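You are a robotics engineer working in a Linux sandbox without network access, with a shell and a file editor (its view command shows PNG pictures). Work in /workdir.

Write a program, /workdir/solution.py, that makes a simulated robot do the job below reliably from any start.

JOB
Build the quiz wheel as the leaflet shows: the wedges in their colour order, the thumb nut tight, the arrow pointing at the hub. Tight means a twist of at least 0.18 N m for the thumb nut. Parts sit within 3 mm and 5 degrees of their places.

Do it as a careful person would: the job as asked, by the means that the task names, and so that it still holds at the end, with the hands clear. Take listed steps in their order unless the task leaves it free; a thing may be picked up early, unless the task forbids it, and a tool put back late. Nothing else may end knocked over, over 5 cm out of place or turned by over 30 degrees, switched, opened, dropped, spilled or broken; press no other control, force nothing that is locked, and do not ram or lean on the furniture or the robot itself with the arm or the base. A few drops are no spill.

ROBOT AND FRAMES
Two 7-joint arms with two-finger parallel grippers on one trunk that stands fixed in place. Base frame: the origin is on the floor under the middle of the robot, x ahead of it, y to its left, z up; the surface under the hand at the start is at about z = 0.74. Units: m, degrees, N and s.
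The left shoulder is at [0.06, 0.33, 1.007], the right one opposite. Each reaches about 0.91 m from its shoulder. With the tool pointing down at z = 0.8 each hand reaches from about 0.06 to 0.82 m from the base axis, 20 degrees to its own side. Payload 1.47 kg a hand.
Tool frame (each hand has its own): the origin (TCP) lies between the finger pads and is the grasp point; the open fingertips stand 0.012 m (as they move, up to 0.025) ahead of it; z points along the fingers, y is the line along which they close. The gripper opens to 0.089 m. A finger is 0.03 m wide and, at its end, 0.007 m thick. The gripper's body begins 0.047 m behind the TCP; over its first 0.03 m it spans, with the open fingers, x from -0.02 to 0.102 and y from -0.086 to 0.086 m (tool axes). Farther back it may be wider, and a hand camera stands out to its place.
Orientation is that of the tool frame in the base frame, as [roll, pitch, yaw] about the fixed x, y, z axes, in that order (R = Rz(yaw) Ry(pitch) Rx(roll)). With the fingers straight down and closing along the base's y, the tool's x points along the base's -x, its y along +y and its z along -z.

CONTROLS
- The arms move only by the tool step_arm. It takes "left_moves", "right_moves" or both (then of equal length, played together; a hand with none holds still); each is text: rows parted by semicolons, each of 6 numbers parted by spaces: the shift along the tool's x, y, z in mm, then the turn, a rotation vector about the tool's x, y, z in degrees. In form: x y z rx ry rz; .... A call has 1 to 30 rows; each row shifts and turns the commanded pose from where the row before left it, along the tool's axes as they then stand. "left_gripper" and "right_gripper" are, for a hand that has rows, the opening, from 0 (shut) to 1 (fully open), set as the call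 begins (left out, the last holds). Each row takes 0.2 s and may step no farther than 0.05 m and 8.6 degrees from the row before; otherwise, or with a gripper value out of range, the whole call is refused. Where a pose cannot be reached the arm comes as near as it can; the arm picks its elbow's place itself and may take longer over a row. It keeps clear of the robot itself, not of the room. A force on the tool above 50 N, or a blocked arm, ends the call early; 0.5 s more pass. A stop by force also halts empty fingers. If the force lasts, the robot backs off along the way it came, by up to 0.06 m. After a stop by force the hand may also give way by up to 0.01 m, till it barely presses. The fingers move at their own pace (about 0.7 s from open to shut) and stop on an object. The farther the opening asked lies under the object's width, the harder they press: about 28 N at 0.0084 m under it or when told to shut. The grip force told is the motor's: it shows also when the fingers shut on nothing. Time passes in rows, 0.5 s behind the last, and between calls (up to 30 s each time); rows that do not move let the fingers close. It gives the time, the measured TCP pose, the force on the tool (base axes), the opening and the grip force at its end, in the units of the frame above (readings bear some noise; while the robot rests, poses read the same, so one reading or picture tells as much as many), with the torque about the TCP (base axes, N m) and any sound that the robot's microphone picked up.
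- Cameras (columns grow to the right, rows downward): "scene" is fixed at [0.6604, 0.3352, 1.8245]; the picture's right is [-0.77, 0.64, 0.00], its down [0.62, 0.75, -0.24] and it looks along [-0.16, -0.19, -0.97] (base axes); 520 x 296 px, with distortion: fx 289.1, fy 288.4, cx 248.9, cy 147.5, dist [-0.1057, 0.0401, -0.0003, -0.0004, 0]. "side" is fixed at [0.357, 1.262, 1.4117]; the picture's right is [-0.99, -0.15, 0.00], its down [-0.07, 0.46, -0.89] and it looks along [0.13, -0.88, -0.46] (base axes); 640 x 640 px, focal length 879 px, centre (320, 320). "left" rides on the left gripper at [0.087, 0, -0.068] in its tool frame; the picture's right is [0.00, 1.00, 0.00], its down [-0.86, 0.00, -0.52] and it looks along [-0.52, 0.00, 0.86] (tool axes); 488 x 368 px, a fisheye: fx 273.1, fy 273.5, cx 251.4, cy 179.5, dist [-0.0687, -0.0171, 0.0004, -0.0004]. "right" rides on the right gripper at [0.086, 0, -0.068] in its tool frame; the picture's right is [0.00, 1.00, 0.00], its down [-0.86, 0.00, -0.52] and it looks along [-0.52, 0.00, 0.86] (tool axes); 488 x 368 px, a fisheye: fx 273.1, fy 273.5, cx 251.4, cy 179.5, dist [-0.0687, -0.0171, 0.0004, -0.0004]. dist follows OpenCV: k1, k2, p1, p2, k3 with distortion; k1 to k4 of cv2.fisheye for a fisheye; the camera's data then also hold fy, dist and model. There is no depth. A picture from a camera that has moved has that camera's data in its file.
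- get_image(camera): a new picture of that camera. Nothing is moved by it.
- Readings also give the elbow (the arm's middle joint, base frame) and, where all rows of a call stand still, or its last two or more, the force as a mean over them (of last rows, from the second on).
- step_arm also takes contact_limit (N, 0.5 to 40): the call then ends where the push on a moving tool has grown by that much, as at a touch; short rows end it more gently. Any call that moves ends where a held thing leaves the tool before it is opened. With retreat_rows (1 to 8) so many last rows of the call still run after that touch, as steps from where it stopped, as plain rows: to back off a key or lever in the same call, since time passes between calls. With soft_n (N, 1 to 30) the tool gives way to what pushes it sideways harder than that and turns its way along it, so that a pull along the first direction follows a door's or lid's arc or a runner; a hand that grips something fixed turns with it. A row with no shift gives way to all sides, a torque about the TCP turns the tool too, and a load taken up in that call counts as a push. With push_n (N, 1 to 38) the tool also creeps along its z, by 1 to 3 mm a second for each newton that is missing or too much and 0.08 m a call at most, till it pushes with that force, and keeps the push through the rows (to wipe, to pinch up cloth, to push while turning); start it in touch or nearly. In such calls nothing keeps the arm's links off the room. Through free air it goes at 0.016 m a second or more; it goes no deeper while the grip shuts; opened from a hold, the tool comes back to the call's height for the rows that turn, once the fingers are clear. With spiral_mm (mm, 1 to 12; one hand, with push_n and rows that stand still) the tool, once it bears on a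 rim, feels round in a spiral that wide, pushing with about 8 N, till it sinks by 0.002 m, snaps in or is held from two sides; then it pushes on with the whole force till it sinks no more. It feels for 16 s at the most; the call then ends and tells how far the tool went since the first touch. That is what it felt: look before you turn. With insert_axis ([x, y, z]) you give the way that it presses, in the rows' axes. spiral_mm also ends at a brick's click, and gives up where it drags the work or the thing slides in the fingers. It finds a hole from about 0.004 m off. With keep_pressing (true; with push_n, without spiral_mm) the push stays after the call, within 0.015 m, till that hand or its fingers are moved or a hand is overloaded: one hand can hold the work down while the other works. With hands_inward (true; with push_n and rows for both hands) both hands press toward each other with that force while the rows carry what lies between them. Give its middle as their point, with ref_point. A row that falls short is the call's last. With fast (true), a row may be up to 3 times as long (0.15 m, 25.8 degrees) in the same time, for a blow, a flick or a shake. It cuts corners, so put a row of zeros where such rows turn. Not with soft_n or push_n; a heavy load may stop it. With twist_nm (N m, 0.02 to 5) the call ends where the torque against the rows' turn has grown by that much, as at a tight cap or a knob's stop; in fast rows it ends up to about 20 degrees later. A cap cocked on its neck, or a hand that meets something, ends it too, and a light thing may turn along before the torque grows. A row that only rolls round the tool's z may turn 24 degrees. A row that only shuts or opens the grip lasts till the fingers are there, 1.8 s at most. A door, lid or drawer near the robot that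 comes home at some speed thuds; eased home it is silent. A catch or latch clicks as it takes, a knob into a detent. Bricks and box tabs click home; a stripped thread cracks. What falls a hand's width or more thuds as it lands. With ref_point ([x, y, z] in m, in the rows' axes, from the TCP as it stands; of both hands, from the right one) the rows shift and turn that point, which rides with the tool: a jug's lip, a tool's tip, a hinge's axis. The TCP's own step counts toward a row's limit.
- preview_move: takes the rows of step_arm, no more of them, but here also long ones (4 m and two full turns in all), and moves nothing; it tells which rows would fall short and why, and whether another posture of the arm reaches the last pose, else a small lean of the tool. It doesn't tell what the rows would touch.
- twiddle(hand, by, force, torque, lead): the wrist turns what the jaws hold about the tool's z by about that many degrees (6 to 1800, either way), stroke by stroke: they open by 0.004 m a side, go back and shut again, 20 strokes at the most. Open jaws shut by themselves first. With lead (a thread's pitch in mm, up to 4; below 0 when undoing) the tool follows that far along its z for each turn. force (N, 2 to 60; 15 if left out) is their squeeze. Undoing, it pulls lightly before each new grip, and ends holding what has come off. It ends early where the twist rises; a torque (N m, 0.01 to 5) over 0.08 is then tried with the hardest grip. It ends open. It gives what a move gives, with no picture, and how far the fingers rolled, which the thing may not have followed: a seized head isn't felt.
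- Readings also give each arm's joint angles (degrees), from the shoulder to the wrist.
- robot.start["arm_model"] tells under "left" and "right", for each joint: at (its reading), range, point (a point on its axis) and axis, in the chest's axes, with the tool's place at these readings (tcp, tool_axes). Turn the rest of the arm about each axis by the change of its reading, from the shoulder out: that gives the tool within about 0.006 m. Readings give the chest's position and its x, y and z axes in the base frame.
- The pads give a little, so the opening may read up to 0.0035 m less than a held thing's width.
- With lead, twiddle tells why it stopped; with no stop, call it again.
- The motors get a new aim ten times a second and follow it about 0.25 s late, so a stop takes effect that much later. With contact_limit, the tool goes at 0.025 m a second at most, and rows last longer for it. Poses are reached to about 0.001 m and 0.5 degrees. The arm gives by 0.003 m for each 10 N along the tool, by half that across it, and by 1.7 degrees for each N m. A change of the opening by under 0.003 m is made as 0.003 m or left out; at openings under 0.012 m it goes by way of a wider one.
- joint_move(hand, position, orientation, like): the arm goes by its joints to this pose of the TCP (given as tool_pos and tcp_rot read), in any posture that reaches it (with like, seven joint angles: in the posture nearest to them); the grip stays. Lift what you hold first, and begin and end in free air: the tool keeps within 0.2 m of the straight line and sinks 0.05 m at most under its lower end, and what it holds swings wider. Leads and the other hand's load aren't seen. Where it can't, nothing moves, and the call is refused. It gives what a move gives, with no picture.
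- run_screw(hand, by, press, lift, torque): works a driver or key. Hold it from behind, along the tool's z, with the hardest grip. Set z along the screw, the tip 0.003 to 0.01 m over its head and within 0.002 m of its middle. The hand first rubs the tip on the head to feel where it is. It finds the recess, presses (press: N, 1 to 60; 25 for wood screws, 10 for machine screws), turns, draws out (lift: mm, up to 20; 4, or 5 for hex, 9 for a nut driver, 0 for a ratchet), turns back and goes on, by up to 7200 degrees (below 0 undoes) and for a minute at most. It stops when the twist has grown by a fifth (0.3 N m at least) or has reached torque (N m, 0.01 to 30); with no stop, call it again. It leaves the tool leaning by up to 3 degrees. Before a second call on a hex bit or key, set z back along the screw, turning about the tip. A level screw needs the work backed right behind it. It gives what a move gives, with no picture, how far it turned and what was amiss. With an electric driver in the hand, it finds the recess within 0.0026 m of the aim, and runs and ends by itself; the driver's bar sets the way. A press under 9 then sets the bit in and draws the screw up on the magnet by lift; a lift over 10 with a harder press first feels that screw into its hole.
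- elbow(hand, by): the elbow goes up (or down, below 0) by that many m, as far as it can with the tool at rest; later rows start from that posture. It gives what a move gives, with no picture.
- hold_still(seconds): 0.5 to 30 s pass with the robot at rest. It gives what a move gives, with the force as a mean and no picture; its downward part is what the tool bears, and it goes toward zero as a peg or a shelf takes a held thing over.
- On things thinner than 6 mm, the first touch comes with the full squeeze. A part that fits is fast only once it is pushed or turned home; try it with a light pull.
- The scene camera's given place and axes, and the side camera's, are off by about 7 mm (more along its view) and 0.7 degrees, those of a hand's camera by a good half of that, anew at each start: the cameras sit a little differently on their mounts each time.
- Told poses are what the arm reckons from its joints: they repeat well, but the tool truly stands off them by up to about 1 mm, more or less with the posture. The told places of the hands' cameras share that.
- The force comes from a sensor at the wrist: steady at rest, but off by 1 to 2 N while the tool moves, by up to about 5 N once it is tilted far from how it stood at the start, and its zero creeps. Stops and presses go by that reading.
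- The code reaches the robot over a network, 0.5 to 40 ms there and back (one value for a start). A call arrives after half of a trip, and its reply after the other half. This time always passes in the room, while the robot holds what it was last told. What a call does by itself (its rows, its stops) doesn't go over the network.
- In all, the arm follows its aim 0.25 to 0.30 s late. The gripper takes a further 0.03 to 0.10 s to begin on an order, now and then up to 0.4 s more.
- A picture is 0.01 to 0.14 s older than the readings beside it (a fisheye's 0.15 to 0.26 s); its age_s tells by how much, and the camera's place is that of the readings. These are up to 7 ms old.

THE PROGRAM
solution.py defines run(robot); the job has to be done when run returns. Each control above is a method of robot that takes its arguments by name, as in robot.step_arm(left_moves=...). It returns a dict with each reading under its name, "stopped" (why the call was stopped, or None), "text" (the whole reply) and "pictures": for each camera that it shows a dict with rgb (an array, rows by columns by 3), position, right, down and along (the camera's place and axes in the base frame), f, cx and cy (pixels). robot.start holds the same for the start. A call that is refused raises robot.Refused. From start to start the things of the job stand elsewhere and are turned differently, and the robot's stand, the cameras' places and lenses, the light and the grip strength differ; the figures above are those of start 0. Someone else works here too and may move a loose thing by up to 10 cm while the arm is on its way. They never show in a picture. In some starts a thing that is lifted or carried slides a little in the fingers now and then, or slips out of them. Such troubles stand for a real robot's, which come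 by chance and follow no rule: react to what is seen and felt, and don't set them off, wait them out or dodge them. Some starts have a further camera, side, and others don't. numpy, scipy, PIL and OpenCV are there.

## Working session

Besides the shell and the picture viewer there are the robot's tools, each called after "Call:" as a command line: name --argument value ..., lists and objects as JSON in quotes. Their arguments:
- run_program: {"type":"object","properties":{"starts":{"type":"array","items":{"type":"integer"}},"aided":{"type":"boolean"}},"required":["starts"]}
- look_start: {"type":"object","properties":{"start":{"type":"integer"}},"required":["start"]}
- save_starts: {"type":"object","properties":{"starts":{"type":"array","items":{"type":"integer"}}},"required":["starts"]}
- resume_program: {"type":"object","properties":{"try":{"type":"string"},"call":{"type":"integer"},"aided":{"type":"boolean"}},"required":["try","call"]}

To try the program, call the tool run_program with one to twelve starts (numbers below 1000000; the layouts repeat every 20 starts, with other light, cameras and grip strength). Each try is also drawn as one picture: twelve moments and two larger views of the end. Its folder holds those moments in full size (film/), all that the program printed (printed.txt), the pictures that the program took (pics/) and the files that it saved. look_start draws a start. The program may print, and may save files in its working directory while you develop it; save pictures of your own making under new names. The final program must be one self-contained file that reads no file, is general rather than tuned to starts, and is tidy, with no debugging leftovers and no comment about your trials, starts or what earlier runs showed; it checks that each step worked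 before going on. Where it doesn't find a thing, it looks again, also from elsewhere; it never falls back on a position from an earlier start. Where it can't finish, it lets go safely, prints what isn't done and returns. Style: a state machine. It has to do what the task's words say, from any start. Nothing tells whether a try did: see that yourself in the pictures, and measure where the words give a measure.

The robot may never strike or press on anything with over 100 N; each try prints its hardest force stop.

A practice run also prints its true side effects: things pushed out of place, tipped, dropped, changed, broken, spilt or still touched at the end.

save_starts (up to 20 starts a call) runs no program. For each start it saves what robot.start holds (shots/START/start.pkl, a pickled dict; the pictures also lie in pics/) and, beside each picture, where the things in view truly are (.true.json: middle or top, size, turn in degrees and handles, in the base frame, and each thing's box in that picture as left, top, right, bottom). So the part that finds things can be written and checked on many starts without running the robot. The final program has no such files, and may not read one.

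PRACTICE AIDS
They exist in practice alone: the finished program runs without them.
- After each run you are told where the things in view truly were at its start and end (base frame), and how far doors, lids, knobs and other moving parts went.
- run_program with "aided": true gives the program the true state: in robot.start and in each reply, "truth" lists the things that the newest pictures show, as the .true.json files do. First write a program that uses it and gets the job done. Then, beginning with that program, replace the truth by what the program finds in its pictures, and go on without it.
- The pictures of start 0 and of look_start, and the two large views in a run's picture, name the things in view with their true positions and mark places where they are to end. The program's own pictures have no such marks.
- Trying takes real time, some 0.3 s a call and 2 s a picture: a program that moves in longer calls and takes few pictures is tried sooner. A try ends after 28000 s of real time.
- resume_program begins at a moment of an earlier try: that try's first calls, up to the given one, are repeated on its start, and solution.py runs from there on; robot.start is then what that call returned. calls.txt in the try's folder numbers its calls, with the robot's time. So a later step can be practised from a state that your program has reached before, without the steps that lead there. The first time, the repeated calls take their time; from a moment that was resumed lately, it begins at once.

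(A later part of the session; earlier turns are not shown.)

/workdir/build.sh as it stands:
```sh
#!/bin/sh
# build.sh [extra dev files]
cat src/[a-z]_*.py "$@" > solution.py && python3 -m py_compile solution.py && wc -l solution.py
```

```bash
cd /workdir && cat src/f_find.py src/g_plan.py src/h_bench.py
```

```text
# ---------------------------------------------------------------- finding the parts

def balance_colours(view):
    """Set the camera's colour gains so that the table reads grey."""
    brightest, darkest = view.raw.max(2), view.raw.min(2)
    pale = view.raw[(brightest > 70) & (brightest < 250) & (darkest > 0.75 * brightest)]
    if len(pale) > 1000:
        view.camera.gain = 1 / np.median(pale / pale.mean(1, keepdims=True), 0)
        view.maps.clear()


def level(shift, height, yaw):
    """The spread for fitting something that lies level."""
    return [shift, shift, height, 0.01, 0.01, yaw]


def loose(shift, degrees):
    """The spread for fitting something that may lean."""
    return [shift] * 3 + [degrees] * 3


def best_apart(fits, apart, count):
    """The likely fits that rest on so many edge points, best first, one to a place."""
    kept = []
    for fit in sorted(fits, key=lambda fit: -fit.support):
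        if (fit.support > 0.5 and fit.count > count
                and all(flat_distance(fit.pose.p, other.pose.p) > apart for other in kept)):
            kept.append(fit)
    return kept


def match_outline(view, colour, outline, height, yaws, least, hidden=0.0):
    """Level poses at which an outline has the colour just inside it and none just outside,
    leaving out what lies within the hidden radius."""
    cell = (view.pose.p[2] - height) / 90
    steps = np.arange(-120, 120) * cell
    points = view.on_plane(view.centre, height) + steps[None, :, None] * X + steps[:, None, None] * Y
    coarse = points[::4, ::4]
    seen = view.sees(coarse.reshape(-1, 3)).reshape(coarse.shape[:2])
    chart = (view.sample(colour, view.project(points)) - 0.5) * np.kron(seen, np.ones((4, 4)))
    size = np.linalg.norm(outline, axis=1).max()
    half, scores = int(size / cell) + 5, []
    shown = np.hypot(*np.mgrid[-half:half + 1, -half:half + 1]) * cell >= hidden
    for yaw in yaws:
        mask = np.zeros((2 * half + 1,) * 2, np.uint8)
        corners = outline @ turn(Z, yaw)[:2, :2].T / cell + half
        cv2.fillPoly(mask, [np.round(corners * 16).astype(np.int32)], 1, shift=4)
        inside = shown & (mask > 0) & (ndimage.distance_transform_edt(mask) < 3.5)
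        outside = shown & (mask == 0) & (ndimage.distance_transform_edt(1 - mask) < 3.5)
        stencil = inside / inside.sum() - outside / outside.sum()
        scores.append(cv2.filter2D(chart, -1, stencil, borderType=cv2.BORDER_CONSTANT))
    best, score, found = np.argmax(scores, 0), np.max(scores, 0), []
    while len(found) < 5 and score.max() > least:
        peak = np.unravel_index(np.argmax(score), score.shape)
        found.append(Pose(points[peak], turn(Z, yaws[best[peak]])))
        score[flat_distance(points, points[peak]) < 0.5 * size] = -1
    return found


def hole_contrast(view, spot, radius):
    """How much a spot on a level wooden face differs from the wood around it."""
    spots = spot + np.c_[np.vstack([[0, 0], circle(radius, 8)]), np.zeros(9)]
    colours = view.sample("rgb", view.project(spots))
    around = np.median(colours[1:], 0)
    return view.sees(spots[:1])[0] * np.abs(colours[0] / (around + 1) - 1).max()


def find_base(view, table, covered=False):
    """The base's pose, with the socket telling its ends apart; None if it is not in view.
    It may be covered by the dish."""
    middle = BASE_OUTLINE.mean(0)
    shape = Group(BASE.members + [(DISH.using("top"), Pose(COLLAR_HEIGHT * Z))] * covered)
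    fits = []
    for guess in match_outline(view, "wood", BASE_OUTLINE - middle, table + BASE_HEIGHT,
                               range(-90, 90, 4), 0.45 - 0.1 * covered, 0.118 * covered):
        for half_turn in (0, 180):
            pose = guess @ Pose(R=turn(Z, half_turn)) @ Pose(-np.r_[middle, 0])
            fit = fit_shape(shape, pose, [view], level(0.01, 0.01, 5))
            socket = hole_contrast(view, fit.pose(SOCKET_DISTANCE * X), 0.014)
            if socket > 0.3 and fit.support > 0.7:
                fits.append(fit)
    return next((fit.pose for fit in best_apart(fits, 0.1, 110)), None)


def find_board(views, table):
    """The parts board's pose, with the arrow's holder telling its corners apart; or None."""
    best, best_score = None, 0.5
    for guess in match_outline(views[0], "wood", BOARD_OUTLINE, table + BOARD_HEIGHT,
                               range(-45, 45, 3), 0.3):
        for quarter in range(0, 360, 90):
            fit = fit_shape(BOARD, guess @ Pose(R=turn(Z, quarter)), views, level(0.01, 0.001, 4))
            holder = fit_shape(HOLDER, fit.pose @ HOLDER_PLACE, views, level(0.002, 0.001, 2), (3, 2))
            hole = np.mean([hole_contrast(view, holder.pose.p, 0.011) for view in views])
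            if fit.support > 0.5 and holder.support + hole > best_score:
                best, best_score = fit.pose, holder.support + hole
    return best


def find_dish(views, table):
    fits = [fit_shape(DISH, guess.shifted(-DISH_RIM * Z), views, [0.01, 0.01, 0.015, 4, 4, 0.01])
            for height in (0.02, 0.05)
            for guess in match_outline(views[0], "black", circle(0.1), table + height, [0], 0.5)]
    return best_apart(fits, 0.05, 100)


def find_wedges(views, table, colour):
    fits = []
    for height in (0.013, 0.05):
        for guess in match_outline(views[0], colour, wedge_outline(), table + height,
                                   range(0, 360, 10), 0.45):
            fits.append(fit_shape(WEDGES[colour], guess.shifted(-0.007 * Z), views,
                                  loose(0.01, 10), (10, 7, 5, 3, 2, 2)))
    return best_apart(fits, 0.035, 90)


def blobs(view, mask, table, least, most):
    """The pixels of each patch in the mask that would cover between least and most m^2."""
    count, labels, stats, centres = cv2.connectedComponentsWithStats(mask.astype(np.uint8))
    pixel_size = np.linalg.norm(view.on_plane(centres[1:], table + 0.02) - view.pose.p,
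                                axis=1) / view.focal[0]
    areas = stats[1:, cv2.CC_STAT_AREA] * pixel_size ** 2
    return [np.argwhere(labels == 1 + index)[:, ::-1]
            for index in np.flatnonzero((areas > least) & (areas < most))]


def pair_blobs(views, found, table, miss):
    """Blobs of two views whose middles lie on rays that meet just above the table."""
    eyes = np.array([view.pose.p for view in views])
    rays = [[view.rays(blob.mean(0)) for blob in some] for view, some in zip(views, found)]
    for (first, a), (second, b) in itertools.product(*map(zip, found, rays)):
        lengths = np.linalg.lstsq(np.c_[a, -b], eyes[1] - eyes[0], rcond=None)[0]
        ends = eyes + lengths[:, None] * [a, b]
        if np.linalg.norm(ends[0] - ends[1]) < miss and -0.01 < ends[0, 2] - table < 0.1:
            yield ends.mean(0), (first, second)


def find_rings(views, table, shape):
    """Rings, level or leaning, found by their dark bores."""
    bore, found = shape.prisms[1], []
    area = np.pi * bore.offsets[0] ** 2
    for view in views:
        rgb = cv2.GaussianBlur(view.map("rgb"), (0, 0), 0.7)
        light = rgb.min(2) if shape.colour == "pale" else rgb.max(2)
        size = int(1.2 * bore.offsets[0] * view.focal[0] / (view.pose.p[2] - table - 0.04)) + 2
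        kernel = cv2.getStructuringElement(cv2.MORPH_ELLIPSE, (2 * size + 1,) * 2)
        dark = light < 0.66 * cv2.morphologyEx(light, cv2.MORPH_CLOSE, kernel)
        found.append([])
        for blob in blobs(view, dark, table, 0.15 * area, 1.8 * area):
            spread = np.linalg.cholesky(np.cov(blob.T, bias=True) + 0.3 * np.eye(2))
            around = blob.mean(0) + circle(2.8, 16) @ spread.T
            if view.sample(shape.colour, around).mean() > 0.6:
                found[-1].append(blob)
    leans = [turn(along(360 * k / count), lean)
             for lean, count in ((0, 1), (25, 6), (48, 10)) for k in range(count)]
    fits = []
    for top, _ in pair_blobs(views, found, table, 0.003):
        for axes in leans:
            fits.append(fit_shape(shape, Pose(top - axes[:, 2] * bore.height, axes), views,
                                  loose(0.004, 15), (5, 3, 2, 2)))
            if fits[-1].support > 0.93:
                break
    return best_apart(fits, 0.015, 50)


def find_arrow(views, table, others=()):
    """The arrow in any attitude, found by comparing its silhouette with the orange patches."""
    found = []
    for view in views:
        mask = view.map("orange") > 0.5
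        for shape, pose in others:
            if shape.colour == "orange":
                hull = cv2.convexHull(view.project(shape.corners(pose)).astype(np.int32))
                mask &= cv2.fillConvexPoly(np.zeros(mask.shape, np.uint8), hull, 1) == 0
        found.append(blobs(view, mask, table, 0.0005, 0.004))
    grid = np.mgrid[-0.006:0.042:0.006, -0.012:0.013:0.006, 0.003:0.074:0.008].reshape(3, -1).T
    body = grid[np.max([solid.depth(grid) for solid in ARROW.solids], 0) > -0.0005]
    middle = body.mean(0)
    attitudes = Rotation.random(2500, random_state=0).as_matrix()
    guesses = [pose @ Pose(-0.022 * Z, turn(Z, yaw))
               for shape, pose in others if shape is HOLDER for yaw in range(0, 360, 90)]
    for centre, patches in pair_blobs(views, found, table, 0.015):
        cost = np.zeros(len(attitudes))
        for view, patch in zip(views, patches):
            shadow = view.project(centre + (body - middle) @ attitudes.transpose(0, 2, 1))
            shadow += patch.mean(0) - shadow.mean(1, keepdims=True)
            cost += cKDTree(patch).query(shadow)[0].mean(1)
            for pixel in patch[::len(patch) // 30 + 1]:
                cost += np.linalg.norm(shadow - pixel, axis=2).min(1) / 30
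        guesses += [Pose(centre - axes @ middle, axes) for axes in attitudes[np.argsort(cost)[:10]]]
    fits = [fit_shape(ARROW, guess, views, loose(0.03, 25), (12, 9, 6, 4, 3, 2, 2), others)
            for guess in guesses]
    return best_apart(fits, 0.1, 80)


# ---------------------------------------------------------------- choosing a grip

@functools.lru_cache(maxsize=None)
def hand_shape(width, opening):
    """The room that a hand sweeps as its fingers close from opening to width."""
    inner, outer, tip = width / 2, opening / 2, finger_tip(width)
    fingers = [(0.012, 0.007, 0.0, 0.003), (0.015, 0.008, 0.003, 0.019), (0.017, 0.016, 0.019, 0.048)]
    prisms = [Prism(rectangle(-x, x, *sorted((side * inner, side * (outer + thick)))),
                    tip - back, tip - front, step=0.005)
              for x, thick, front, back in fingers for side in (-1, 1)]
    body = [(rectangle(-0.020, 0.020, -outer - 0.04, outer + 0.04), -0.077, tip - 0.048),
            (rectangle(0.020, 0.108, -0.025, 0.025), -0.16, -0.047),
            (rectangle(-0.048, 0.048, -0.06, 0.06), -0.25, -0.077)]
    return Shape(prisms + [Prism(*block, step=0.015) for block in body], None, None)


def clearance(shape, pose, other, other_pose):
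    """Roughly the least distance between two shapes; negative where they overlap."""
    least = 0.03
    for a, b, relation in ((shape, other, other_pose.inverse() @ pose),
                           (other, shape, pose.inverse() @ other_pose)):
        points = relation(a.cloud)
        for solid in b.solids:
            low, high = solid.corners.min(0) - 0.03, solid.corners.max(0) + 0.03
            near = points[((points > low) & (points < high)).all(1)]
            if len(near):
                least = min(least, -solid.depth(near).max())
    return least


def crowding(hand, tool, obstacles, margin=0.0):
    """A cost for how near the hand comes to the obstacles; inf if it would touch one."""
    cost = 0.0
    for shape, pose in obstacles:
        gap = clearance(hand, tool, shape, pose) - margin
        if gap < 0.0004:
            return np.inf
        cost += 1.5 * ramp(gap, 0.005, 0.0) ** 2
    return cost


def strain(arm, tool):
    """A cost for leaning the hand, and for turning it near the last joint's limit."""
    return (angle_between(tool.R[:, 2], -Z) / 30) ** 2 + (arm.roll(tool) / 130) ** 4


def cheapest(options, further_cost, patience=30):
    """The best of (cost, option) pairs and its cost, after adding a cost that is slow to find.
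    The search ends after so many options that are possible at all."""
    best, least = None, np.inf
    for cost, option in sorted(options, key=lambda pair: pair[0]):
        if cost >= least or patience == 0:
            break
        total = cost + further_cost(option)
        patience -= total < np.inf
        if total < least:
            best, least = option, total
    return best, least


class Grip:
    """A way to take a part: the fingertips' pose in the part's frame, and the widths. The
    hand may sink on from there till the fingertips rest on the part, and the closing pads
    may twist the part about its z. in_hand is its pose in the tool frame after that."""

    def __init__(self, tips, width, slack, cost, kind="round", sink=0.0, twist=0):
        self.tool = tips @ Pose(-finger_tip(width) * Z)
        self.in_hand = (self.tool @ Pose(sink * Z)).inverse() @ Pose(R=turn(Z, twist))
        self.width, self.opening, self.kind, self.sink = width, width + 2 * slack, kind, sink
        self.cost = cost + (0.007 - slack) * 200

    @property
    def hand(self):
        return hand_shape(self.width, self.opening)


def round_grips(width, heights, lean=0):
    """Grips across something round, with the fingertips near the first height if they can."""
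    grips = []
    for yaw, pitch, height, slack in itertools.product(
            range(0, 360, 15), range(-lean, lean + 1, 12), heights, (0.007, 0.0035)):
        aside = 0.005 * np.sign(pitch) * along(yaw)
        lift = 0.008 * np.sin(np.radians(abs(pitch)))
        grips.append(Grip(Pose(aside + (height + lift) * Z, hand_axes(yaw, pitch)), width, slack,
                          (pitch / 18) ** 2 + 0.5 * (pitch != 0) + 600 * abs(height - heights[0])))
    return grips


def knob_grips():
    """Grips on a wedge's knob, best with the camera over the wedge."""
    return [Grip(Pose((WEDGE_HEIGHT + 0.0025) * Z, hand_axes(yaw)), 0.013, slack, (yaw / 75) ** 4,
                 sink=0.0025)
            for yaw in range(-120, 121, 10) for slack in (0.007, 0.0035)]


def head_grips():
    """Grips on the two parallel flanks of the arrow's head."""
    middle = np.array([-0.001, 0, HEAD_BOTTOM + 0.006])
    return [Grip(Pose(middle, hand_axes(yaw, pitch)) @ Pose(0.012 * Z), 0.028, slack,
                 (pitch / 40) ** 2, "head")
            for yaw in (0, 180) for pitch in range(-40, 41, 10) for slack in (0.007, 0.0035)]


def post_grips():
    """Grips across the arrow's post, which leave the head free for the other hand."""
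    grips = []
    for side, roll, pitch, flip, height, depth, slack in itertools.product(
            range(0, 360, 90), (-20, -10, 0, 10, 20), (-15, 0, 15, 30), (0, 180),
            (0.012, 0.021, 0.030), (0.006, 0.003), (0.007, 0.0035)):
        axes = turn(Z, side + roll) @ turn(Y, 90 - pitch) @ turn(Z, flip)
        cost = (roll / 16) ** 2 + (pitch / 40) ** 2 + abs(height - 0.021) * 40 + (0.006 - depth) * 300
        grips.append(Grip(Pose(height * Z, axes) @ Pose(depth * Z), 0.012, slack, cost, "post", twist=roll))
    return grips


def point_grips():
    """Grips on both faces of the arrow's point, good only for moving it out of a tight spot."""
    return [Grip(Pose([x, 0, HEAD_BOTTOM + 0.006], turn(Z, side) @ turn(X, 90) @ turn(Z, flip))
                 @ Pose(depth * Z), 0.012, slack, 6 - depth * 200 + abs(x - 0.021) * 100, "point")
            for side, flip, x, depth, slack in itertools.product(
                range(0, 360, 15), (0, 180), (0.016, 0.021, 0.026), (0.006, 0.002), (0.007, 0.0035))]


# ---------------------------------------------------------------- what is on the table

class Part:
    """A kind of part: its shape, its finder, the support that a close look has to give it,
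    and the ways to grip it."""

    def __init__(self, name, shape, find, sure, grips):
        self.name, self.shape, self.find, self.sure, self.grips = name, shape, find, sure, grips
        self.is_wedge = shape in WEDGES.values()


class Held:
    """The part in a hand, with its pose in the tool frame and the pose it was taken from."""

    def __init__(self, part, grip, origin):
        self.part, self.grip, self.pose, self.origin = part, grip, grip.in_hand, origin


class Bench:
    """What is known about the table. Each arm keeps its own pose of the base, as the two
    reckon their places a little differently; assembled parts are kept relative to it."""

    SLAB = Shape([Prism(rectangle(-1, 1, -1, 1), -0.3, 0, step=9)], None, None)

    def __init__(self):
        self.table, self.middle, self.board = 0.74, None, None
        self.bases, self.loose, self.built = {}, {}, []

    def move_base(self, arm, pose):
        move = pose @ self.bases[arm].inverse()
        self.bases = {each: move @ base for each, base in self.bases.items()}

    def assembly(self, arm):
        return [(part.shape, self.bases[arm] @ place) for part, place in self.built]

    def tops(self, wanted=lambda part: True):
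        """The assembled parts as they show from above, with their places on the base."""
        return [(part.shape.using("top"), place) for part, place in self.built if wanted(part)]

    def wedge_places(self):
        return [place for part, place in self.built if part.is_wedge]

    def holder(self):
        return [(HOLDER, self.board @ HOLDER_PLACE)] if self.board else []

    def lying(self, skip=None):
        return [(part.shape, pose) for part, poses in self.loose.items()
                for pose in poses if pose is not skip]

    def fixtures(self):
        """The table, and the leaflet that leans back just behind the middle of the work."""
        return [(self.SLAB, Pose(self.table * Z)), (LEAFLET, Pose(self.middle + 0.17 * X, turn(Y, -59)))]

    def obstacles(self, arm, skip=None):
        things = self.fixtures() + [(BASE, self.bases[arm])]
        if self.board:
            things += [(BOARD, self.board), (PEGS, self.board)] + self.holder()
        return things + self.assembly(arm) + self.lying(skip)

    def is_built(self, arm, part, pose):
        return any(other is part and np.linalg.norm(self.bases[arm](place.p) - pose.p) < 0.015
                   for other, place in self.built)


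def catalogue(bench):
    """The parts by name."""
    def rings(shape):
        return lambda views: find_rings(views, bench.table, shape)

    def wedges(colour):
        return lambda views: find_wedges(views, bench.table, colour)

    def arrow(views):
        return find_arrow(views, bench.table,
                          bench.holder() + [thing for thing in bench.lying() if thing[0] is NUT])

    def dish(views):
        return find_dish(views, bench.table)

    parts = [Part("collar", COLLAR, rings(COLLAR), 0.65, round_grips(0.030, (0.002, 0.005), 48)),
             Part("dish", DISH, dish, 0.7, round_grips(0.040, (0.012,))),
             Part("disc", DISC, rings(DISC), 0.55, round_grips(0.046, (0.0016, 0.004), 36)),
             Part("nut", NUT, rings(NUT), 0.75, round_grips(0.0315, (0.005, 0.008))),
             Part("arrow", ARROW, arrow, 0.8, head_grips() + post_grips() + point_grips())]
    parts += [Part(f"{colour} wedge", WEDGES[colour], wedges(colour), 0.8, knob_grips())
              for colour in WEDGES]
    return {part.name: part for part in parts}
```

```bash
cd /workdir && cat src/i_skills.py
```

```text
# ---------------------------------------------------------------- looking

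NEAR, FAR = 0.19, 0.36      # camera distances for a close look and for an overview
HEADROOM = 0.10             # above the table, a hand and its load are clear of everything


class Observer:
    """Moves the hands about over the table and keeps the picture of it up to date."""

    def __init__(self, robot):
        self.rig = Rig(robot)
        self.left, self.right = Arm(self.rig, "left"), Arm(self.rig, "right")
        self.bench = Bench()
        self.parts = catalogue(self.bench)
        self.held = {self.left: None, self.right: None}

    def other(self, arm):
        return self.right if arm is self.left else self.left

    def check_hold(self, arm):
        held = self.held[arm]
        if held and arm.width < held.grip.width - 0.006:
            self.held[arm] = None
            raise Setback(f"the {held.part.name} slipped out of the fingers")

    def raised(self, arm, pose):
        """The pose lifted, if need be, till hand and load are clear of all on the table."""
        points, held = hand_shape(0.012, 0.06).corners(Pose()), self.held[arm]
        if held:
            points = np.vstack([points, held.part.shape.corners(held.pose)])
        return pose.shifted(Z * max(0, self.bench.table + HEADROOM - pose(points)[:, 2].min()))

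    def travel(self, arm, goal, opening=None):
        """Rise, go across and come down to goal; an opening is set once the hand is up."""
        clear = self.raised(arm, arm.aim)
        if clear.p[2] > arm.aim.p[2] + 0.002:
            arm.go(clear)
            self.check_hold(arm)
        try:
            arm.go(self.raised(arm, goal), goal, opening=opening)
        finally:
            self.check_hold(arm)

    @staticmethod
    def rest_pose(arm):
        place = np.array([0.35, 0.44 * arm.side, 1.0])
        return Pose(place, hand_axes(arm.bearing(place)))

    def rest(self, arm):
        if arm.aim.gap(self.rest_pose(arm))[0] > 0.02:
            self.travel(arm, self.rest_pose(arm))

    def arm_for(self, point):
        """The arm on that side of the table, with the other one out of its way."""
        arm = self.left if point[1] > 0 else self.right
        self.rest(self.other(arm))
        return arm

    def look_from(self, arm, spot, distance, roll=0.0, lean=20.0):
        self.travel(arm, arm.vantage(spot, distance, roll, lean),
                    None if self.held[arm] else FULL_OPENING)
        return arm.look()

    def look_twice(self, arm, spot, distance, roll=0.0):
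        """Two views of a spot, from places side by side."""
        aside = along(arm.bearing(spot) + roll + 90) * (0.03 + 0.1 * distance)
        return [self.look_from(arm, spot + side * aside, distance, roll) for side in (-1, 1)]

    def search_base(self, arm):
        """A view that shows the base, and the base's pose."""
        covered = any(part.shape is DISH for part, _ in self.bench.built)
        spots = [(0.48, 0.0), (0.40, 0.15), (0.40, -0.15), (0.60, 0.15), (0.60, -0.15)]
        for x, y in [base.p[:2] for base in self.bench.bases.values()][:1] + spots:
            view = self.look_from(arm, np.array([x, y, self.bench.table]), FAR)
            balance_colours(view)
            base = find_base(view, self.bench.table, covered)
            if base:
                return view, base
        raise Setback("the base is nowhere in view")

    def learn_base(self, arm):
        """Find the base, and learn the camera's mount from several views of it."""
        view, base = self.search_base(arm)
        middle = base(np.r_[BASE_OUTLINE.mean(0), 0])
        views = [view] + [self.look_from(arm, middle, 0.26, roll * arm.side, lean)
                          for roll, lean in ((-110, -5), (0, 0), (60, 40), (110, 0))]
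        base, support = calibrate(arm.camera, views, BASE, base)
        if support < 0.9 or any(flat_distance(base.p, other.p) > 0.005 or base.gap(other)[1] > 1.5
                                for other in self.bench.bases.values()):
            raise Setback("the views of the base do not agree")
        self.bench.bases[arm], self.bench.table = base, base.p[2] - BASE_HEIGHT

    def load_of(self, arm):
        held = self.held[arm]
        return [(held.part.shape, arm.tool @ held.pose)] if held else []

    def follow_wheel(self, arm, view):
        """See how far the laid wedges have turned about the axle."""
        bench, base = self.bench, self.bench.bases[arm]
        wheel = Group(bench.tops(lambda part: part.is_wedge))
        others = self.load_of(arm) + [(shape, base @ place) for shape, place
                                      in bench.tops(lambda part: not part.is_wedge)]
        best = Fit(base, 0.0, 0)
        for spun in sorted(range(-180, 180, 6), key=abs):
            fit = fit_shape(wheel, base @ Pose(R=turn(Z, spun)), [view], level(0.001, 0.0001, 5),
                            others=others)
            best = max(best, fit, key=lambda fit: fit.support)
            if fit.support > 0.7 or fit.count < 25 and spun == 0:
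                break
        if best.count >= 25 and best.support > 0.55:
            spun = Pose(R=turn(Z, best.pose.yaw - base.yaw))
            bench.built = [(part, spun @ place if part.is_wedge else place) for part, place in bench.built]

    def follow_base(self, arm, view):
        """Bring the base and what is on it up to date from a view that shows enough of them."""
        if self.bench.wedge_places():
            self.follow_wheel(arm, view)
        whole = Group([(BASE.using("all"), Pose())] + self.bench.tops())
        fit = fit_shape(whole, self.bench.bases[arm], [view], level(0.003, 0.0001, 2), (5, 3, 2, 2),
                        self.load_of(arm))
        if fit.count > 25:
            if fit.support < 0.6:
                raise Setback("the base is not where it was")
            self.bench.move_base(arm, fit.pose)

    def look_at_base(self, arm):
        """A view from above, by which the base is brought up to date even if it was moved."""
        view = self.look_from(arm, self.bench.bases[arm].p, 0.24)
        try:
            self.follow_base(arm, view)
        except Setback:
            self.bench.move_base(arm, self.search_base(arm)[1])
            view = self.look_from(arm, self.bench.bases[arm].p, 0.24)
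            self.follow_base(arm, view)
        return view

    def note_parts(self, arm, views, parts):
        """Enter where two views show these parts, and strike them where they no longer do."""
        for part in parts:
            found = [fit.pose for fit in part.find(views)
                     if not self.bench.is_built(arm, part, fit.pose)]
            unseen = [pose for pose in self.bench.loose.get(part, [])
                      if not all(view.sees(pose.p[None], 40)[0] for view in views)
                      and all(flat_distance(pose.p, new.p) > 0.03 for new in found)]
            self.bench.loose[part] = found + unseen

    def overlook(self, spot, parts):
        arm = self.arm_for(spot)
        views = self.look_twice(arm, spot, FAR)
        if arm is self.right:
            self.bench.board = find_board(views, self.bench.table) or self.bench.board
        self.note_parts(arm, views, parts)

    def search_spots(self, side):
        """Places to look over, beginning beside the base on the given side."""
        middle = self.bench.middle
        offsets = [(0, 0.28), (-0.12, 0.12), (-0.12, 0.44), (0.08, 0.44), (0.08, 0.1), (0, -0.2)]
        return [np.array([max(middle[0] + dx, 0.37), middle[1] + side * dy, middle[2]])
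                for dx, dy in offsets]

    def look_closely(self, part, hint):
        """The arm for a part near the hint, and the part's pose; None if it is not there."""
        for roll in (0, 70):
            arm = self.arm_for(hint.p)
            spot = part.shape.corners(hint).mean(0)
            views = self.look_twice(arm, spot, NEAR + 0.07 * (part.shape is DISH), roll * arm.side)
            fits = [fit for fit in part.find(views) if not self.bench.is_built(arm, part, fit.pose)]
            if not fits:
                continue
            fit = min(fits, key=lambda fit: flat_distance(fit.pose.p, hint.p) - 0.2 * fit.support)
            if fit.support > part.sure and flat_distance(fit.pose.p, hint.p) < 0.04:
                return arm, fit.pose
            hint = fit.pose
        return None

    def locate(self, part):
        """Look closely where the part was seen; failing that, search the table for it."""
        loose = self.bench.loose.setdefault(part, [])
        for spot in [None] + self.search_spots(1 if part.is_wedge else -1):
            if spot is not None:
                self.overlook(spot, [part])
                loose = self.bench.loose[part]
            while loose:
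                found = self.look_closely(part, loose.pop(0))
                if found:
                    for poses in self.bench.loose.values():
                        poses[:] = [pose for pose in poses if flat_distance(pose.p, found[1].p) > 0.02]
                    loose.insert(0, found[1])
                    return found
        raise Setback(f"the {part.name} is nowhere in view")


# ---------------------------------------------------------------- taking and putting

class Worker(Observer):
    """Takes parts, passes them from hand to hand and puts them in place."""

    def placing(self, arm, grip, in_hand, places):
        """The easiest of the part's possible places, given relative to the base, and its cost."""
        base, back = self.bench.bases[arm], in_hand.inverse()

        def further(place):
            tool = base @ place @ back
            reach = all(arm.posture(pose) is not None for pose in (tool, tool.shifted(0.06 * Z)))
            return crowding(grip.hand, tool, self.bench.fixtures()) if reach else np.inf

        return cheapest([(strain(arm, base @ place @ back), place) for place in places], further, 1)

    def passing(self, giver, grip, in_hand, seconds):
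        """Where to hold a part up, and which of the (cost, grip) pairs the other hand then
        uses. The hands meet in a V."""
        taker, giving = self.other(giver), in_hand.inverse()
        spot = np.array([0.42, 0.1 * giver.side, self.bench.table + 0.18])
        options = []
        for cost, second in seconds:
            cost += crowding(second.hand, second.tool, [(grip.hand, giving)], margin=0.004)
            across, up = unit(np.array([[1, -1], [-1, -1]]) @ [giving.R[:, 2], second.tool.R[:, 2]])
            for yaw, tilt in itertools.product(range(-45, 46, 15), range(-30, 31, 10)):
                axes = turn(Z, 90 * taker.side + yaw) @ turn(Y, tilt) @ [across, np.cross(up, across), up]
                pose = Pose(spot - axes @ second.tool.p, axes)
                options.append((cost + (yaw / 45) ** 2 + strain(giver, pose @ giving)
                                + strain(taker, pose @ second.tool), (pose, second)))

        def further(option):
            ends = ((giver, option[0] @ giving), (taker, option[0] @ option[1].tool))
            cost = 0.0
            for (arm, tool), back in itertools.product(ends, (0, 0.08)):
                joints = arm.posture(tool @ Pose(-back * Z))
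                if joints is None:
                    return np.inf
                cost += ramp(joints[5], 35, 15)
            return cost

        return cheapest(options, further, 8)

    def plan_grip(self, arm, part, pose, sequel):
        """The best grip on a part; sequel(grip) is the cost of what follows with that grip."""
        obstacles = self.bench.obstacles(arm, skip=pose)

        def further(grip):
            tool = pose @ grip.tool
            cost = crowding(grip.hand, tool, obstacles)
            apart = hand_shape(grip.width + 0.003, grip.opening)
            if (cost == np.inf or clearance(apart, tool, part.shape, pose) < -0.001
                    or any(arm.posture(tool.shifted(rise * Z)) is None for rise in (0, 0.08))):
                return np.inf
            return cost + sequel(grip)

        grip, _ = cheapest([(grip.cost + strain(arm, pose @ grip.tool), grip) for grip in part.grips
                            if (pose.R @ grip.tool.R)[2, 2] < -0.5], further)
        if grip is None:
            raise Setback(f"there is no way to grip the {part.name} as it lies")
        return grip

    def take(self, arm, part, pose, grip, others):
        """Grip a part, after a last look at it from just behind the grip."""
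        self.travel(arm, pose @ grip.tool @ Pose(-0.035 * Z), grip.opening)
        fit = fit_shape(part.shape, pose, [arm.look()], [0.002, 0.002, 0.0005, 1, 1, 3], (5, 3, 2, 2),
                        others)
        if fit.count > 25 and fit.support < 0.45:
            raise Setback(f"the {part.name} is not where it was")
        tool = fit.pose @ grip.tool
        touched = arm.feel(tool @ Pose(2 * grip.sink * Z), step=0.003)
        short = -(tool.inverse() @ arm.tool).p[2]
        if touched and short > 0.003:
            raise Setback(f"something is in the fingers' way at the {part.name}")
        arm.set_opening(0)
        if not -0.0045 < arm.width - grip.width < 0.003:
            arm.set_opening(grip.opening)
            raise Setback(f"the fingers missed the {part.name}")
        self.held[arm] = held = Held(part, grip, pose)
        off = (arm.tool.inverse() @ tool).p
        held.pose = held.pose.shifted(off * [1, 0, not grip.sink])

    def fetch(self, part, sequel):
        """The arm that holds the part, after finding and taking it if none does."""
        for arm, held in self.held.items():
            if held and held.part is part:
                self.rest(self.other(arm))
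                return arm
        arm, pose = self.locate(part)
        grip = self.plan_grip(arm, part, pose, functools.partial(sequel, arm))
        self.take(arm, part, pose, grip, self.bench.holder())
        self.bench.loose[part].remove(pose)
        return arm

    def fetch_for(self, part, places):
        return self.fetch(part, lambda arm, grip: self.placing(arm, grip, grip.in_hand, places)[1])

    def pass_over(self, giver, seconds):
        """Hand the held part to the other hand, which takes it by one of the given grips."""
        taker, held = self.other(giver), self.held[giver]
        plan, _ = self.passing(giver, held.grip, held.pose, seconds)
        if plan is None:
            raise Setback(f"the {held.part.name} cannot be passed as it is held")
        pose, grip = plan
        self.travel(giver, pose @ held.pose.inverse())
        self.measure_held(giver, giver.look())
        pose = giver.tool @ held.pose
        self.travel(taker, pose @ grip.tool @ Pose(-0.08 * Z), grip.opening)
        hand = [(hand_shape(held.grip.width, held.grip.width), giver.tool)]
        pose = fit_shape(held.part.shape, pose, [taker.look()], [0.003] * 3 + [1] * 3, others=hand).pose
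        self.take(taker, held.part, pose, grip, hand)
        self.let_go(giver, 0.08)
        self.rest(giver)
        return taker

    def measure_held(self, arm, view):
        """See how the part really sits in the fingers; it may have slid or swung in them."""
        self.check_hold(arm)
        held, tool = self.held[arm], view.tool
        shape = held.part.shape.using("all")
        best = fit_shape(shape, tool @ held.pose, [view], [0.001, 0.0005, 0.0003 if held.grip.sink else 0.001, 1, 2, 3],
                         (4, 3, 2, 2), axes=tool.R)
        if best.support < 0.8:
            pads = Pose(0.015 * Z)
            fits = [fit_shape(shape, tool @ pads @ Pose([dx, 0, dz], turn(Y, swing)) @ pads.inverse()
                              @ held.pose, [view], [0.003, 0.0005, 0.003, 1, 8, 8], axes=tool.R)
                    for dx, dz, swing in itertools.product((-0.004, 0, 0.004), (0, 0.005), (-10, 0, 10))]
            moved = max(fits, key=lambda fit: fit.support)
            best = moved if moved.support > best.support + 0.1 else best
        if best.support > 0.5:
            held.pose = tool.inverse() @ best.pose

    def tool_for(self, arm, place, rise=0.0):
        """The tool pose that holds the part so far above a place on the base."""
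        return (self.bench.bases[arm] @ place).shifted(rise * Z) @ self.held[arm].pose.inverse()

    def held_place(self, arm):
        return self.bench.bases[arm].inverse() @ arm.tool @ self.held[arm].pose

    def hover(self, arm, place, rise):
        """Carry the part over its place, and look at both."""
        self.travel(arm, self.tool_for(arm, place, rise))
        view = arm.look()
        self.measure_held(arm, view)
        self.follow_base(arm, view)
        return view

    def aim_at(self, arm, places, height):
        """Bring the held part to just above that height, over the easiest of its places."""
        held = self.held[arm]
        place, _ = self.placing(arm, held.grip, held.pose, places)
        if place is None:
            raise Setback(f"the place for the {held.part.name} is out of reach")
        self.hover(arm, place, height - place.p[2] + 0.015)
        arm.settle(self.tool_for(arm, place, height - place.p[2] + 0.004))
        return place

    def press_down(self, arm, force, **options):
        arm.step([STILL] * 2, push_n=force, insert_axis=(arm.aim.R.T @ -Z).tolist(), **options)
        arm.resync()
        self.check_hold(arm)

    def insert(self, arm, places, top, rim):
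        """Lower the held part from above top to its place. If it is caught at the height of
        a rim, feel round for the hole."""
        place = self.aim_at(arm, places, top)
        for _ in range(3):
            arm.feel(arm.aim.shifted((place.p[2] - 0.003 - self.held_place(arm).p[2]) * Z), force=5)
            self.check_hold(arm)
            if self.held_place(arm).p[2] < rim - 0.006:
                return place
            self.press_down(arm, 10, spiral_mm=5)
        raise Setback(f"the {self.held[arm].part.name} does not go into its place")

    def let_go(self, arm, back=0.02):
        arm.set_opening(self.held[arm].grip.opening)
        self.held[arm] = None
        arm.go(arm.aim @ Pose(-back * Z))

    def feel_top(self, arm, top, opening, force):
        """Press with the fingertips where a part's top should be; gives how much higher it is."""
        base = self.bench.bases[arm]
        tips = base(top)
        lean = 15 * (flat_distance(tips, arm.shoulder) > 0.68)
        tool = Pose(tips, hand_axes(arm.bearing(tips), lean)) @ Pose(-finger_tip(opening) * Z)
        self.travel(arm, tool.shifted(0.035 * Z), opening)
        arm.feel(tool.shifted(-0.006 * Z), step=0.003)
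        if arm.tool.p[2] > tool.p[2] - 0.004:
            self.press_down(arm, force)
        return arm.tool.p[2] - tool.p[2]

    def set_down(self, arm):
        """Lay the held part down gently where it was taken from. The arrow goes to the middle
        of the emptied board on this arm's side, with its foot away from the arm."""
        held = self.held[arm]
        pose = held.origin
        if held.part.shape is ARROW:
            spot = self.search_spots(arm.side)[0] + (BOARD_HEIGHT + 0.01) * Z
            poses = [Pose(spot, hand_axes(yaw) @ held.pose.R) for yaw in range(0, 360, 20)]
            pose = min(poses, key=lambda pose: 3 * strain(arm, pose @ held.pose.inverse())
                       + pose.R[:, 2] @ along(arm.bearing(spot)))
        tool = pose @ held.pose.inverse()
        self.travel(arm, tool.shifted(0.025 * Z))
        arm.feel(tool.shifted(-0.03 * Z), step=0.003)
        self.bench.loose[held.part].insert(0, arm.tool @ held.pose)
        self.let_go(arm)
```

```bash
cd /workdir && cat src/j_job.py dev_hook.py dev_run.py tr.sh vf.py ed.py
```

```text
# ---------------------------------------------------------------- the job

class State(enum.Enum):
    SURVEY = "find the base and the parts"
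    COLLAR = "put the collar on the axle"
    DISH = "put the dish on the axle"
    WEDGES = "lay the wedges in their colour order"
    DISC = "put the hub disc on"
    NUT = "start the thumb nut on its thread"
    TIGHTEN = "tighten the thumb nut"
    ARROW = "stand the arrow in its socket"
    CHECK = "check the finished wheel"
    DONE = "done"


TRIES = 6                       # for each step
THREAD_PITCH = 1.25             # mm
REGRIP_COST = 12
TIGHT = 0.28                    # N m
NUT_SEAT = SHOULDER_HEIGHT + DISC_HEIGHT
ARROW_PLACE = Pose([SOCKET_DISTANCE, 0, -SOCKET_DEPTH], turn(Z, 180))


def on_axle(height):
    """The places of a round part on the axle, at every turn."""
    return [Pose(height * Z, turn(Z, yaw)) for yaw in range(0, 360, 20)]


class Job(Worker):
    """The leaflet's steps. Each does its work, checks it and gives the next state."""

    def survey(self):
        bench = self.bench
        bench.bases.clear()
        for arm in (self.left, self.right):
            arm.swing_to(self.rest_pose(arm))
        for arm in (self.right, self.left):
            self.rest(self.other(arm))
            self.learn_base(arm)
            if arm is self.right:
                bench.middle = bench.bases[arm](np.r_[BASE_OUTLINE.mean(0), -BASE_HEIGHT])
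            self.overlook(self.search_spots(arm.side)[0],
                          [part for part in self.parts.values() if part.is_wedge == (arm is self.left)])
            if bench.board:
                bench.middle[:2] = np.clip(bench.middle[:2], bench.board.p[:2] + [-0.04, 0.26],
                                           bench.board.p[:2] + [0.03, 0.32])
        return State.COLLAR

    def mount(self, name, seat, height, rim):
        """Slide a part down the axle, then press on it and feel that it is at its height."""
        part = self.parts[name]
        arm = self.fetch_for(part, on_axle(seat))
        self.insert(arm, on_axle(seat), STUD_HEIGHT, rim)
        self.let_go(arm)
        self.bench.built.append((part, Pose(seat * Z)))
        self.look_at_base(arm)
        if abs(self.feel_top(arm, (seat + height) * Z, 0.019, 8)) > 0.003:
            self.bench.built.pop()
            raise Setback(f"the {name} is not seated")

    def collar(self):
        self.mount("collar", 0, COLLAR_HEIGHT, SHOULDER_HEIGHT)
        return State.DISH

    def dish(self):
        self.mount("dish", COLLAR_HEIGHT, HUB_HEIGHT, SHOULDER_HEIGHT)
        return State.WEDGES

    def next_slot(self):
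        """The next wedge's place: the free arc is shared among those that are still to come."""
        angles = [heading(place(0.02 * X)) for place in self.bench.wedge_places()]
        angle = 45
        if angles:
            angle = angles[-1] + ((angles[0] - angles[-1] - 1) % 360 + 1) / (9 - len(angles))
        return Pose(R=turn(Z, angle)) @ Pose([KNOB_RADIUS, 0, COLLAR_HEIGHT + DISH_FLOOR])

    def wedges(self):
        """Lay one wedge: nose first over the rim, in toward the hub, then level and down."""
        bench = self.bench
        part = self.parts[f"{WEDGE_ORDER[len(bench.wedge_places())]} wedge"]
        arm = self.fetch_for(part, [self.next_slot()])
        self.hover(arm, self.next_slot(), 0.02)
        slot = self.next_slot()
        path = [self.tool_for(arm, slot @ Pose([out, 0, up], turn(Y, -dip))) for out, up, dip in
                ((0.004, 0.016, 5), (0.004, 0.0075, 5), (0, 0.0075, 5), (-0.0002, 0.002, 0), (0, -0.003, 0))]
        arm.settle(path[0])
        off = arm.aim.p - path[0].p
        arm.feel(*[pose.shifted(off) for pose in path[1:]], step=0.0012)
        self.check_hold(arm)
        place = self.held_place(arm)
        if place.p[2] > slot.p[2] + 0.0025:
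            raise Setback(f"the {part.name} does not go into the dish")
        arm.go(arm.aim.shifted(0.001 * Z))
        self.let_go(arm, 0.035)
        views = [arm.look(), self.look_at_base(arm)]
        base = bench.bases[arm]
        fit = fit_shape(part.shape.using("top"), base @ place, views, [0.002, 0.002, 0.002, 4, 4, 3],
                        (5, 3, 2, 2), bench.assembly(arm))
        place = base.inverse() @ fit.pose
        if fit.support < 0.6 or part.shape.corners(place)[:, 2].min() > slot.p[2] + 0.003 or place.tilt > 3.5:
            bench.loose[part].insert(0, fit.pose)
            raise Setback(f"the {part.name} does not lie flat in the dish")
        bench.built.append((part, Pose([*place.p[:2], slot.p[2]], turn(Z, place.yaw))))
        return State.WEDGES if len(bench.wedge_places()) < len(WEDGE_ORDER) else State.DISC

    def disc(self):
        self.mount("disc", SHOULDER_HEIGHT, DISC_HEIGHT, STUD_HEIGHT)
        return State.NUT

    def roll_nut(self, arm, degrees, **options):
        """Turn the hand about the axle; clockwise from above tightens."""
        count = int(np.ceil(abs(degrees) / 8))
        axis = arm.tool.inverse()(self.bench.bases[arm](STUD_HEIGHT * Z))
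        stopped = arm.step([f"0 0 0 0 0 {degrees / count:.3f}"] * count,
                           ref_point=(axis * [1, 1, 0]).tolist(), **options)
        arm.resync()
        return stopped

    def nut(self):
        part = self.parts["nut"]
        arm = self.fetch_for(part, on_axle(STUD_HEIGHT))
        place = self.aim_at(arm, on_axle(STUD_HEIGHT), STUD_HEIGHT)
        arm.feel(self.tool_for(arm, place, -0.006), force=3, step=0.001)
        self.roll_nut(arm, -90, push_n=3)
        self.roll_nut(arm, 210, push_n=3)
        self.check_hold(arm)
        self.bench.built.append((part, self.held_place(arm)))
        self.let_go(arm)
        return State.TIGHTEN

    def tighten(self):
        return State.ARROW

    def arrow(self):
        """The arrow goes in held by its head; one that lies is taken by its post and passed."""
        part = self.parts["arrow"]
        heads = {arm: {grip: self.placing(arm, grip, grip.in_hand, [ARROW_PLACE])[1]
                       for grip in part.grips if grip.kind == "head"} for arm in self.held}
        seconds = {self.other(arm): sorted(((grip.cost + cost, grip) for grip, cost in costs.items()),
                                           key=lambda pair: pair[0])[:4] for arm, costs in heads.items()}

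        def sequel(arm, grip):
            if grip.kind == "post":
                return min(self.passing(arm, grip, grip.in_hand, seconds[arm])[1], REGRIP_COST)
            return min(heads[arm].get(grip, np.inf), REGRIP_COST)

        arm = self.fetch(part, sequel)
        if sequel(arm, self.held[arm].grip) == REGRIP_COST:
            self.set_down(arm)
            raise Setback("the arrow had to be moved before it can be gripped well")
        if self.held[arm].grip.kind == "post":
            arm = self.pass_over(arm, seconds[arm])
        self.insert(arm, [ARROW_PLACE], 0, 0)
        self.press_down(arm, 15)
        self.let_go(arm)
        self.bench.built.append((part, ARROW_PLACE))
        self.look_at_base(arm)
        self.feel_top(arm, ARROW_PLACE(ARROW_HEIGHT * Z), 0, 25)
        return State.CHECK

    def check(self):
        for arm in self.held:
            self.rest(arm)
        return State.DONE

    def recover(self, setbacks):
        """Get the hands up and look at the base afresh. A part that keeps failing is laid down
        for a new grip."""
        for arm in self.held:
            arm.resync()
            arm.go(self.raised(arm, arm.aim))
        for arm, held in self.held.items():
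            if held and setbacks % 3 == 0:
                self.set_down(arm)
        if len(self.bench.bases) == 2:
            arm = self.right if self.held[self.left] else self.left
            self.rest(self.other(arm))
            self.look_at_base(arm)

    def work(self, state=State.SURVEY):
        setbacks = 0
        while state is not State.DONE and setbacks < TRIES:
            try:
                if setbacks:
                    self.recover(setbacks)
                state, setbacks = getattr(self, state.name.lower())(), 0
            except Setback as setback:
                setbacks += 1
                print(f"Setback while trying to {state.value}: {setback}.")


import pickle as _pk, time as _time, traceback as _tb
np.set_printoptions(precision=2,suppress=True,linewidth=200)
_VERB=0; _LOG=[]; _TAG=['']; _TXT=[]; _N=[0]
def _say(*a): _TXT.append(' '.join(str(x) for x in a))
def _mm(p): return np.round(np.array(p)*1000,1)
def _ps(p): return '%s yaw %.1f tilt %.1f'%(_mm(p.p),p.yaw,p.tilt) if p is not None else None
def _dev_look(self):
    self.rig.call("hold_still", seconds=0.5)
    r=self.rig.robot.get_image(camera=self.hand); _N[0]+=1
    _LOG.append((_TAG[0],self.hand,r,{k:v for k,v in self.rig.reading.items() if k not in('text','truth')},self.camera.error.copy(),self.camera.gain.copy()))
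    v=View(r["pictures"][self.hand], self.camera, self.tool, self.width); v.index=len(_LOG)-1
    _say('   look #%d'%v.index,self.hand)
    return v
Arm.look=_dev_look
_call=Rig.call
def _dev_call(self,control,**a):
    s=_call(self,control,**a); _N[0]+=1; r=self.reading
    special=s or control not in('step_arm','hold_still') or any(k in a for k in('push_n','contact_limit','twist_nm'))
    if special:
        h=a.get('hand') or ('left' if 'left_moves' in a else 'right')
        _say('   call',_N[0],control,h,{k:v for k,v in a.items() if not k.endswith('moves') and k not in('insert_axis','like','position','orientation','hand')},'->',s.replace('the force on the tool changed by as much as was asked','touch').split('; the commanded')[0].replace('stopped in ','').replace(' hand)',')'),_mm(r[h+'_tool_pos']),'F',r[h+'_force'],'T',r[h+'_ft_torque'],'w',r[h+'_grip_width'],'t',r['time_s'])
        extra=[l for l in r['text'].split('\n') if l and not l.startswith(('left_','right_','left joints','right joints','chest','time_s','truth','stopped'))]
        if extra and (control=='twiddle' or 'push_n' in a or s): _say('      text:',' / '.join(extra)[:400])
    return s
Rig.call=_dev_call
_fit=fit_shape
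_SH0={id(BASE):'base',id(COLLAR):'collar',id(DISC):'disc',id(NUT):'nut',id(DISH):'dish',id(ARROW):'arrow',**{id(v):k for k,v in WEDGES.items()}}
_FITS=[]
_SH={id(s.prisms):_SH0[id(s)] for s in (BASE,COLLAR,DISC,NUT,DISH,ARROW,*WEDGES.values())}
def _nm(s): return _SH.get(id(s.prisms)) if isinstance(s,Shape) else 'group%d'%len(s.members)
def fit_shape(shape,guess,views,*a,**k):
    f=_fit(shape,guess,views,*a,**k)
    import sys as _s
    who=_s._getframe(1).f_code.co_name
    if not who.startswith(('find_','<')) and not (who=='measure_held' and len(a)<2):
        d=guess.inverse()@f.pose
        if who=='fit_built': who=_s._getframe(2).f_code.co_name
        if who!='follow_wheel' or _VERB or f.count>25 and (f.support<0.6 or np.linalg.norm(d.p)>0.0015 or abs(d.yaw)>1): _say('   fit',who,_nm(shape),'sup %.2f n%d'%(f.support,f.count),'moved',_mm(f.pose.p-guess.p),np.degrees(spin_of(f.pose.R@guess.R.T)).round(1))
        for m,p in shape.members: _FITS.append((who,_SH.get(id(m.prisms)),[v.index for v in views],(guess@p).p,(guess@p).R,(f.pose@p).p,(f.pose@p).R,m.edges))
    return f
def _wrap(cls,name,show=None):
    f=getattr(cls,name)
    def g(self,*a,**k):
        t=_time.process_time(); _TAG[0]=name
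        try: r=f(self,*a,**k)
        except Setback as e: _say(' ',name,'SETBACK',e); raise
        _say(' ',name,'call',_N[0],'cpu %.1f'%(_time.process_time()-t),show(self,r,*a) if show else '')
        return r
    setattr(cls,name,g)
_wrap(Observer,'learn_base',lambda s,r,a:(a.hand,_ps(s.bench.bases[a])))
_wrap(Observer,'overlook',lambda s,r,spot,parts:(_mm(spot).round(),_ps(s.bench.board),{p.name:[_mm(x.p).round() for x in s.bench.loose[p]] for p in parts}))
_wrap(Observer,'look_closely',lambda s,r,p,*a:(p.name,r and _ps(r[1])))
_wrap(Worker,'plan_grip',lambda s,g,a,p,pose,q:(g.kind,'cost %.1f lean %.0f roll %.0f open %.0f'%(g.cost,180-(pose@g.tool).tilt,a.roll(pose@g.tool),g.opening*1000)))
_wrap(Worker,'take',lambda s,r,a,p,pose,g,*x:(p.name,a.width,_mm(s.held[a].pose.p-g.in_hand.p)))
def _hp(s,r,a,v):
    h=s.held[a]; n=h.grip.in_hand; _FITS.append(('held',_SH[id(h.part.shape.prisms)],[v.index],(v.tool@n).p,(v.tool@n).R,(v.tool@h.pose).p,(v.tool@h.pose).R,'all'))
    return _mm(h.pose.p-n.p),np.degrees(spin_of(h.pose.R@n.R.T)).round(1),a.width
_wrap(Worker,'measure_held',_hp)
_wrap(Worker,'feel_top',lambda s,r,*a:_mm(r))
_lg=Worker.let_go
def _let_go(self,arm,*a):
    _say('  let_go',self.held[arm].part.name,_ps(self.held_place(arm)),'F',arm.read('force'),'call',_N[0]); _lg(self,arm,*a)
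Worker.let_go=_let_go
_SNAP={}
def _pp(p): return None if p is None else (p.p.tolist(),p.R.tolist())
def _snap(j,state):
    b=j.bench
    _SNAP[_N[0]]=dict(state=state,table=float(b.table),middle=None if b.middle is None else b.middle.tolist(),board=_pp(b.board),bases={a.hand:_pp(p) for a,p in b.bases.items()},loose={k.name:[_pp(p) for p in v] for k,v in b.loose.items()},built=[(k.name,_pp(p)) for k,p in b.built],
      arms={a.hand:(a.camera.error.tolist(),a.camera.gain.tolist(),_pp(a.aim),h and (h.part.name,h.part.grips.index(h.grip),_pp(h.pose),_pp(h.origin))) for a,h in j.held.items()},start={k:v for k,v in _START[0].items() if k in('arm_model','chest position','chest axes')},n=_N[0])
_START=[None]
def _restore(robot,s):
    for k,v in s['start'].items(): robot.start[k]=v
    _START[0]=robot.start; j=Job(robot); b=j.bench; P=lambda q:q and Pose(*q); _N[0]=s['n']
    b.table=s['table']; b.middle=np.array(s['middle']); b.board=P(s['board']); b.bases={getattr(j,h):P(p) for h,p in s['bases'].items()}
    b.loose={j.parts[k]:[P(p) for p in v] for k,v in s['loose'].items()}; b.built=[(j.parts[k],P(p)) for k,p in s['built']]
    for h,(e,g,aim,held) in s['arms'].items():
        a=getattr(j,h); a.camera.error=np.array(e); a.camera.gain=np.array(g); a.aim=P(aim); a.samples=3
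        if held:
            p=j.parts[held[0]]; j.held[a]=Held(p,p.grips[held[1]],P(held[3])); j.held[a].pose=P(held[2])
    return j
def _state(name):
    f=getattr(Job,name.lower())
    def g(self):
        _snap(self,name); _say('STATE',name,'call',_N[0],'t',self.rig.reading['time_s'])
        try: return f(self)
        except Setback as e: _say('SETBACK',name,e); raise
    setattr(Job,name.lower(),g)
for _s in State:
    if _s is not State.DONE: _state(_s.name)
def _dump():
    _pk.dump(_LOG,open('log.pkl','wb')); _pk.dump(_FITS,open('fits.pkl','wb')); _pk.dump(_SNAP,open('snap.pkl','wb')); open('trace.txt','w').write('\n'.join(_TXT)+'\n')


def run(robot):
    _START[0]=robot.start
    try:
        Job(robot).work()
    except Exception as e:
        _say(_tb.format_exc()); print(repr(e))
    finally:
        _dump()
#!/bin/sh
# tr.sh run [from pattern]
sed 's/array//g; s/np.float64//g' runs/$1/trace.txt | sed -n "/${2:-look_closely}/,\$p" | awk '/look #/{split($2,a,"#"); n=a[2]; next} {print (n!=""?"#" n:"") $0; n=""}' | grep -v "^  File\|^    [a-z~^]\|^Traceback\|^      *[~^]" | cut -c1-${3:-230}
# vf.py run idx... : draw the fits made on these views
exec(open('data.py').read())
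run='runs/'+sys.argv[1]; V,cams,T=loadlog(run); F=pickle.load(open(run+'/fits.pkl','rb'))
SH={'base':BASE,'collar':COLLAR,'disc':DISC,'nut':NUT,'dish':DISH,'arrow':ARROW,**WEDGES}
ims=[]
z=int(os.environ.get('Z',3)); box=int(os.environ.get('B',220))
for i in map(int,sys.argv[2:]):
    v=V[i]; v.camera.error,v.camera.gain=v.more
    th=[(SH[f[1]].using(f[7]),Pose(f[5],f[6])) for f in F if i in f[2] and f[1] in SH and f[0] not in('measure_held','follow_wheel') and (f[0]!='follow_base' or box>300)]
    if os.environ.get('RAW'):
        im=draw(v,[],z=z)
    else: im=draw(v,th,z=z)
    c=v.project(v.tool([0,0,0.02])) if not os.environ.get('C') else v.centre
    ims.append(cv2.getRectSubPix(im,(min(box,488)*z,min(box,368)*z),(float(round(c[0]*z)),float(round(min(c[1],368-min(box,368)/2)*z)))))
sheet(ims,min(len(ims),int(os.environ.get('N',3))))
def sub(f,*pairs):
    f='/workdir/'+f; s=open(f).read()
    for a,b in zip(pairs[::2],pairs[1::2]):
        assert s.count(a)==1,(f,a,s.count(a))
        s=s.replace(a,b)
    open(f,'w').write(s)
def between(f,a,b,new):
    f='/workdir/'+f; s=open(f).read(); i=s.index(a); j=s.index(b,i) if b else len(s)
    open(f,'w').write(s[:i]+new+s[j:])
```

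```bash
cd /workdir && ./build.sh dev_hook.py dev_run.py && python3 -c "import solution"
```

```text
1821 solution.py
```

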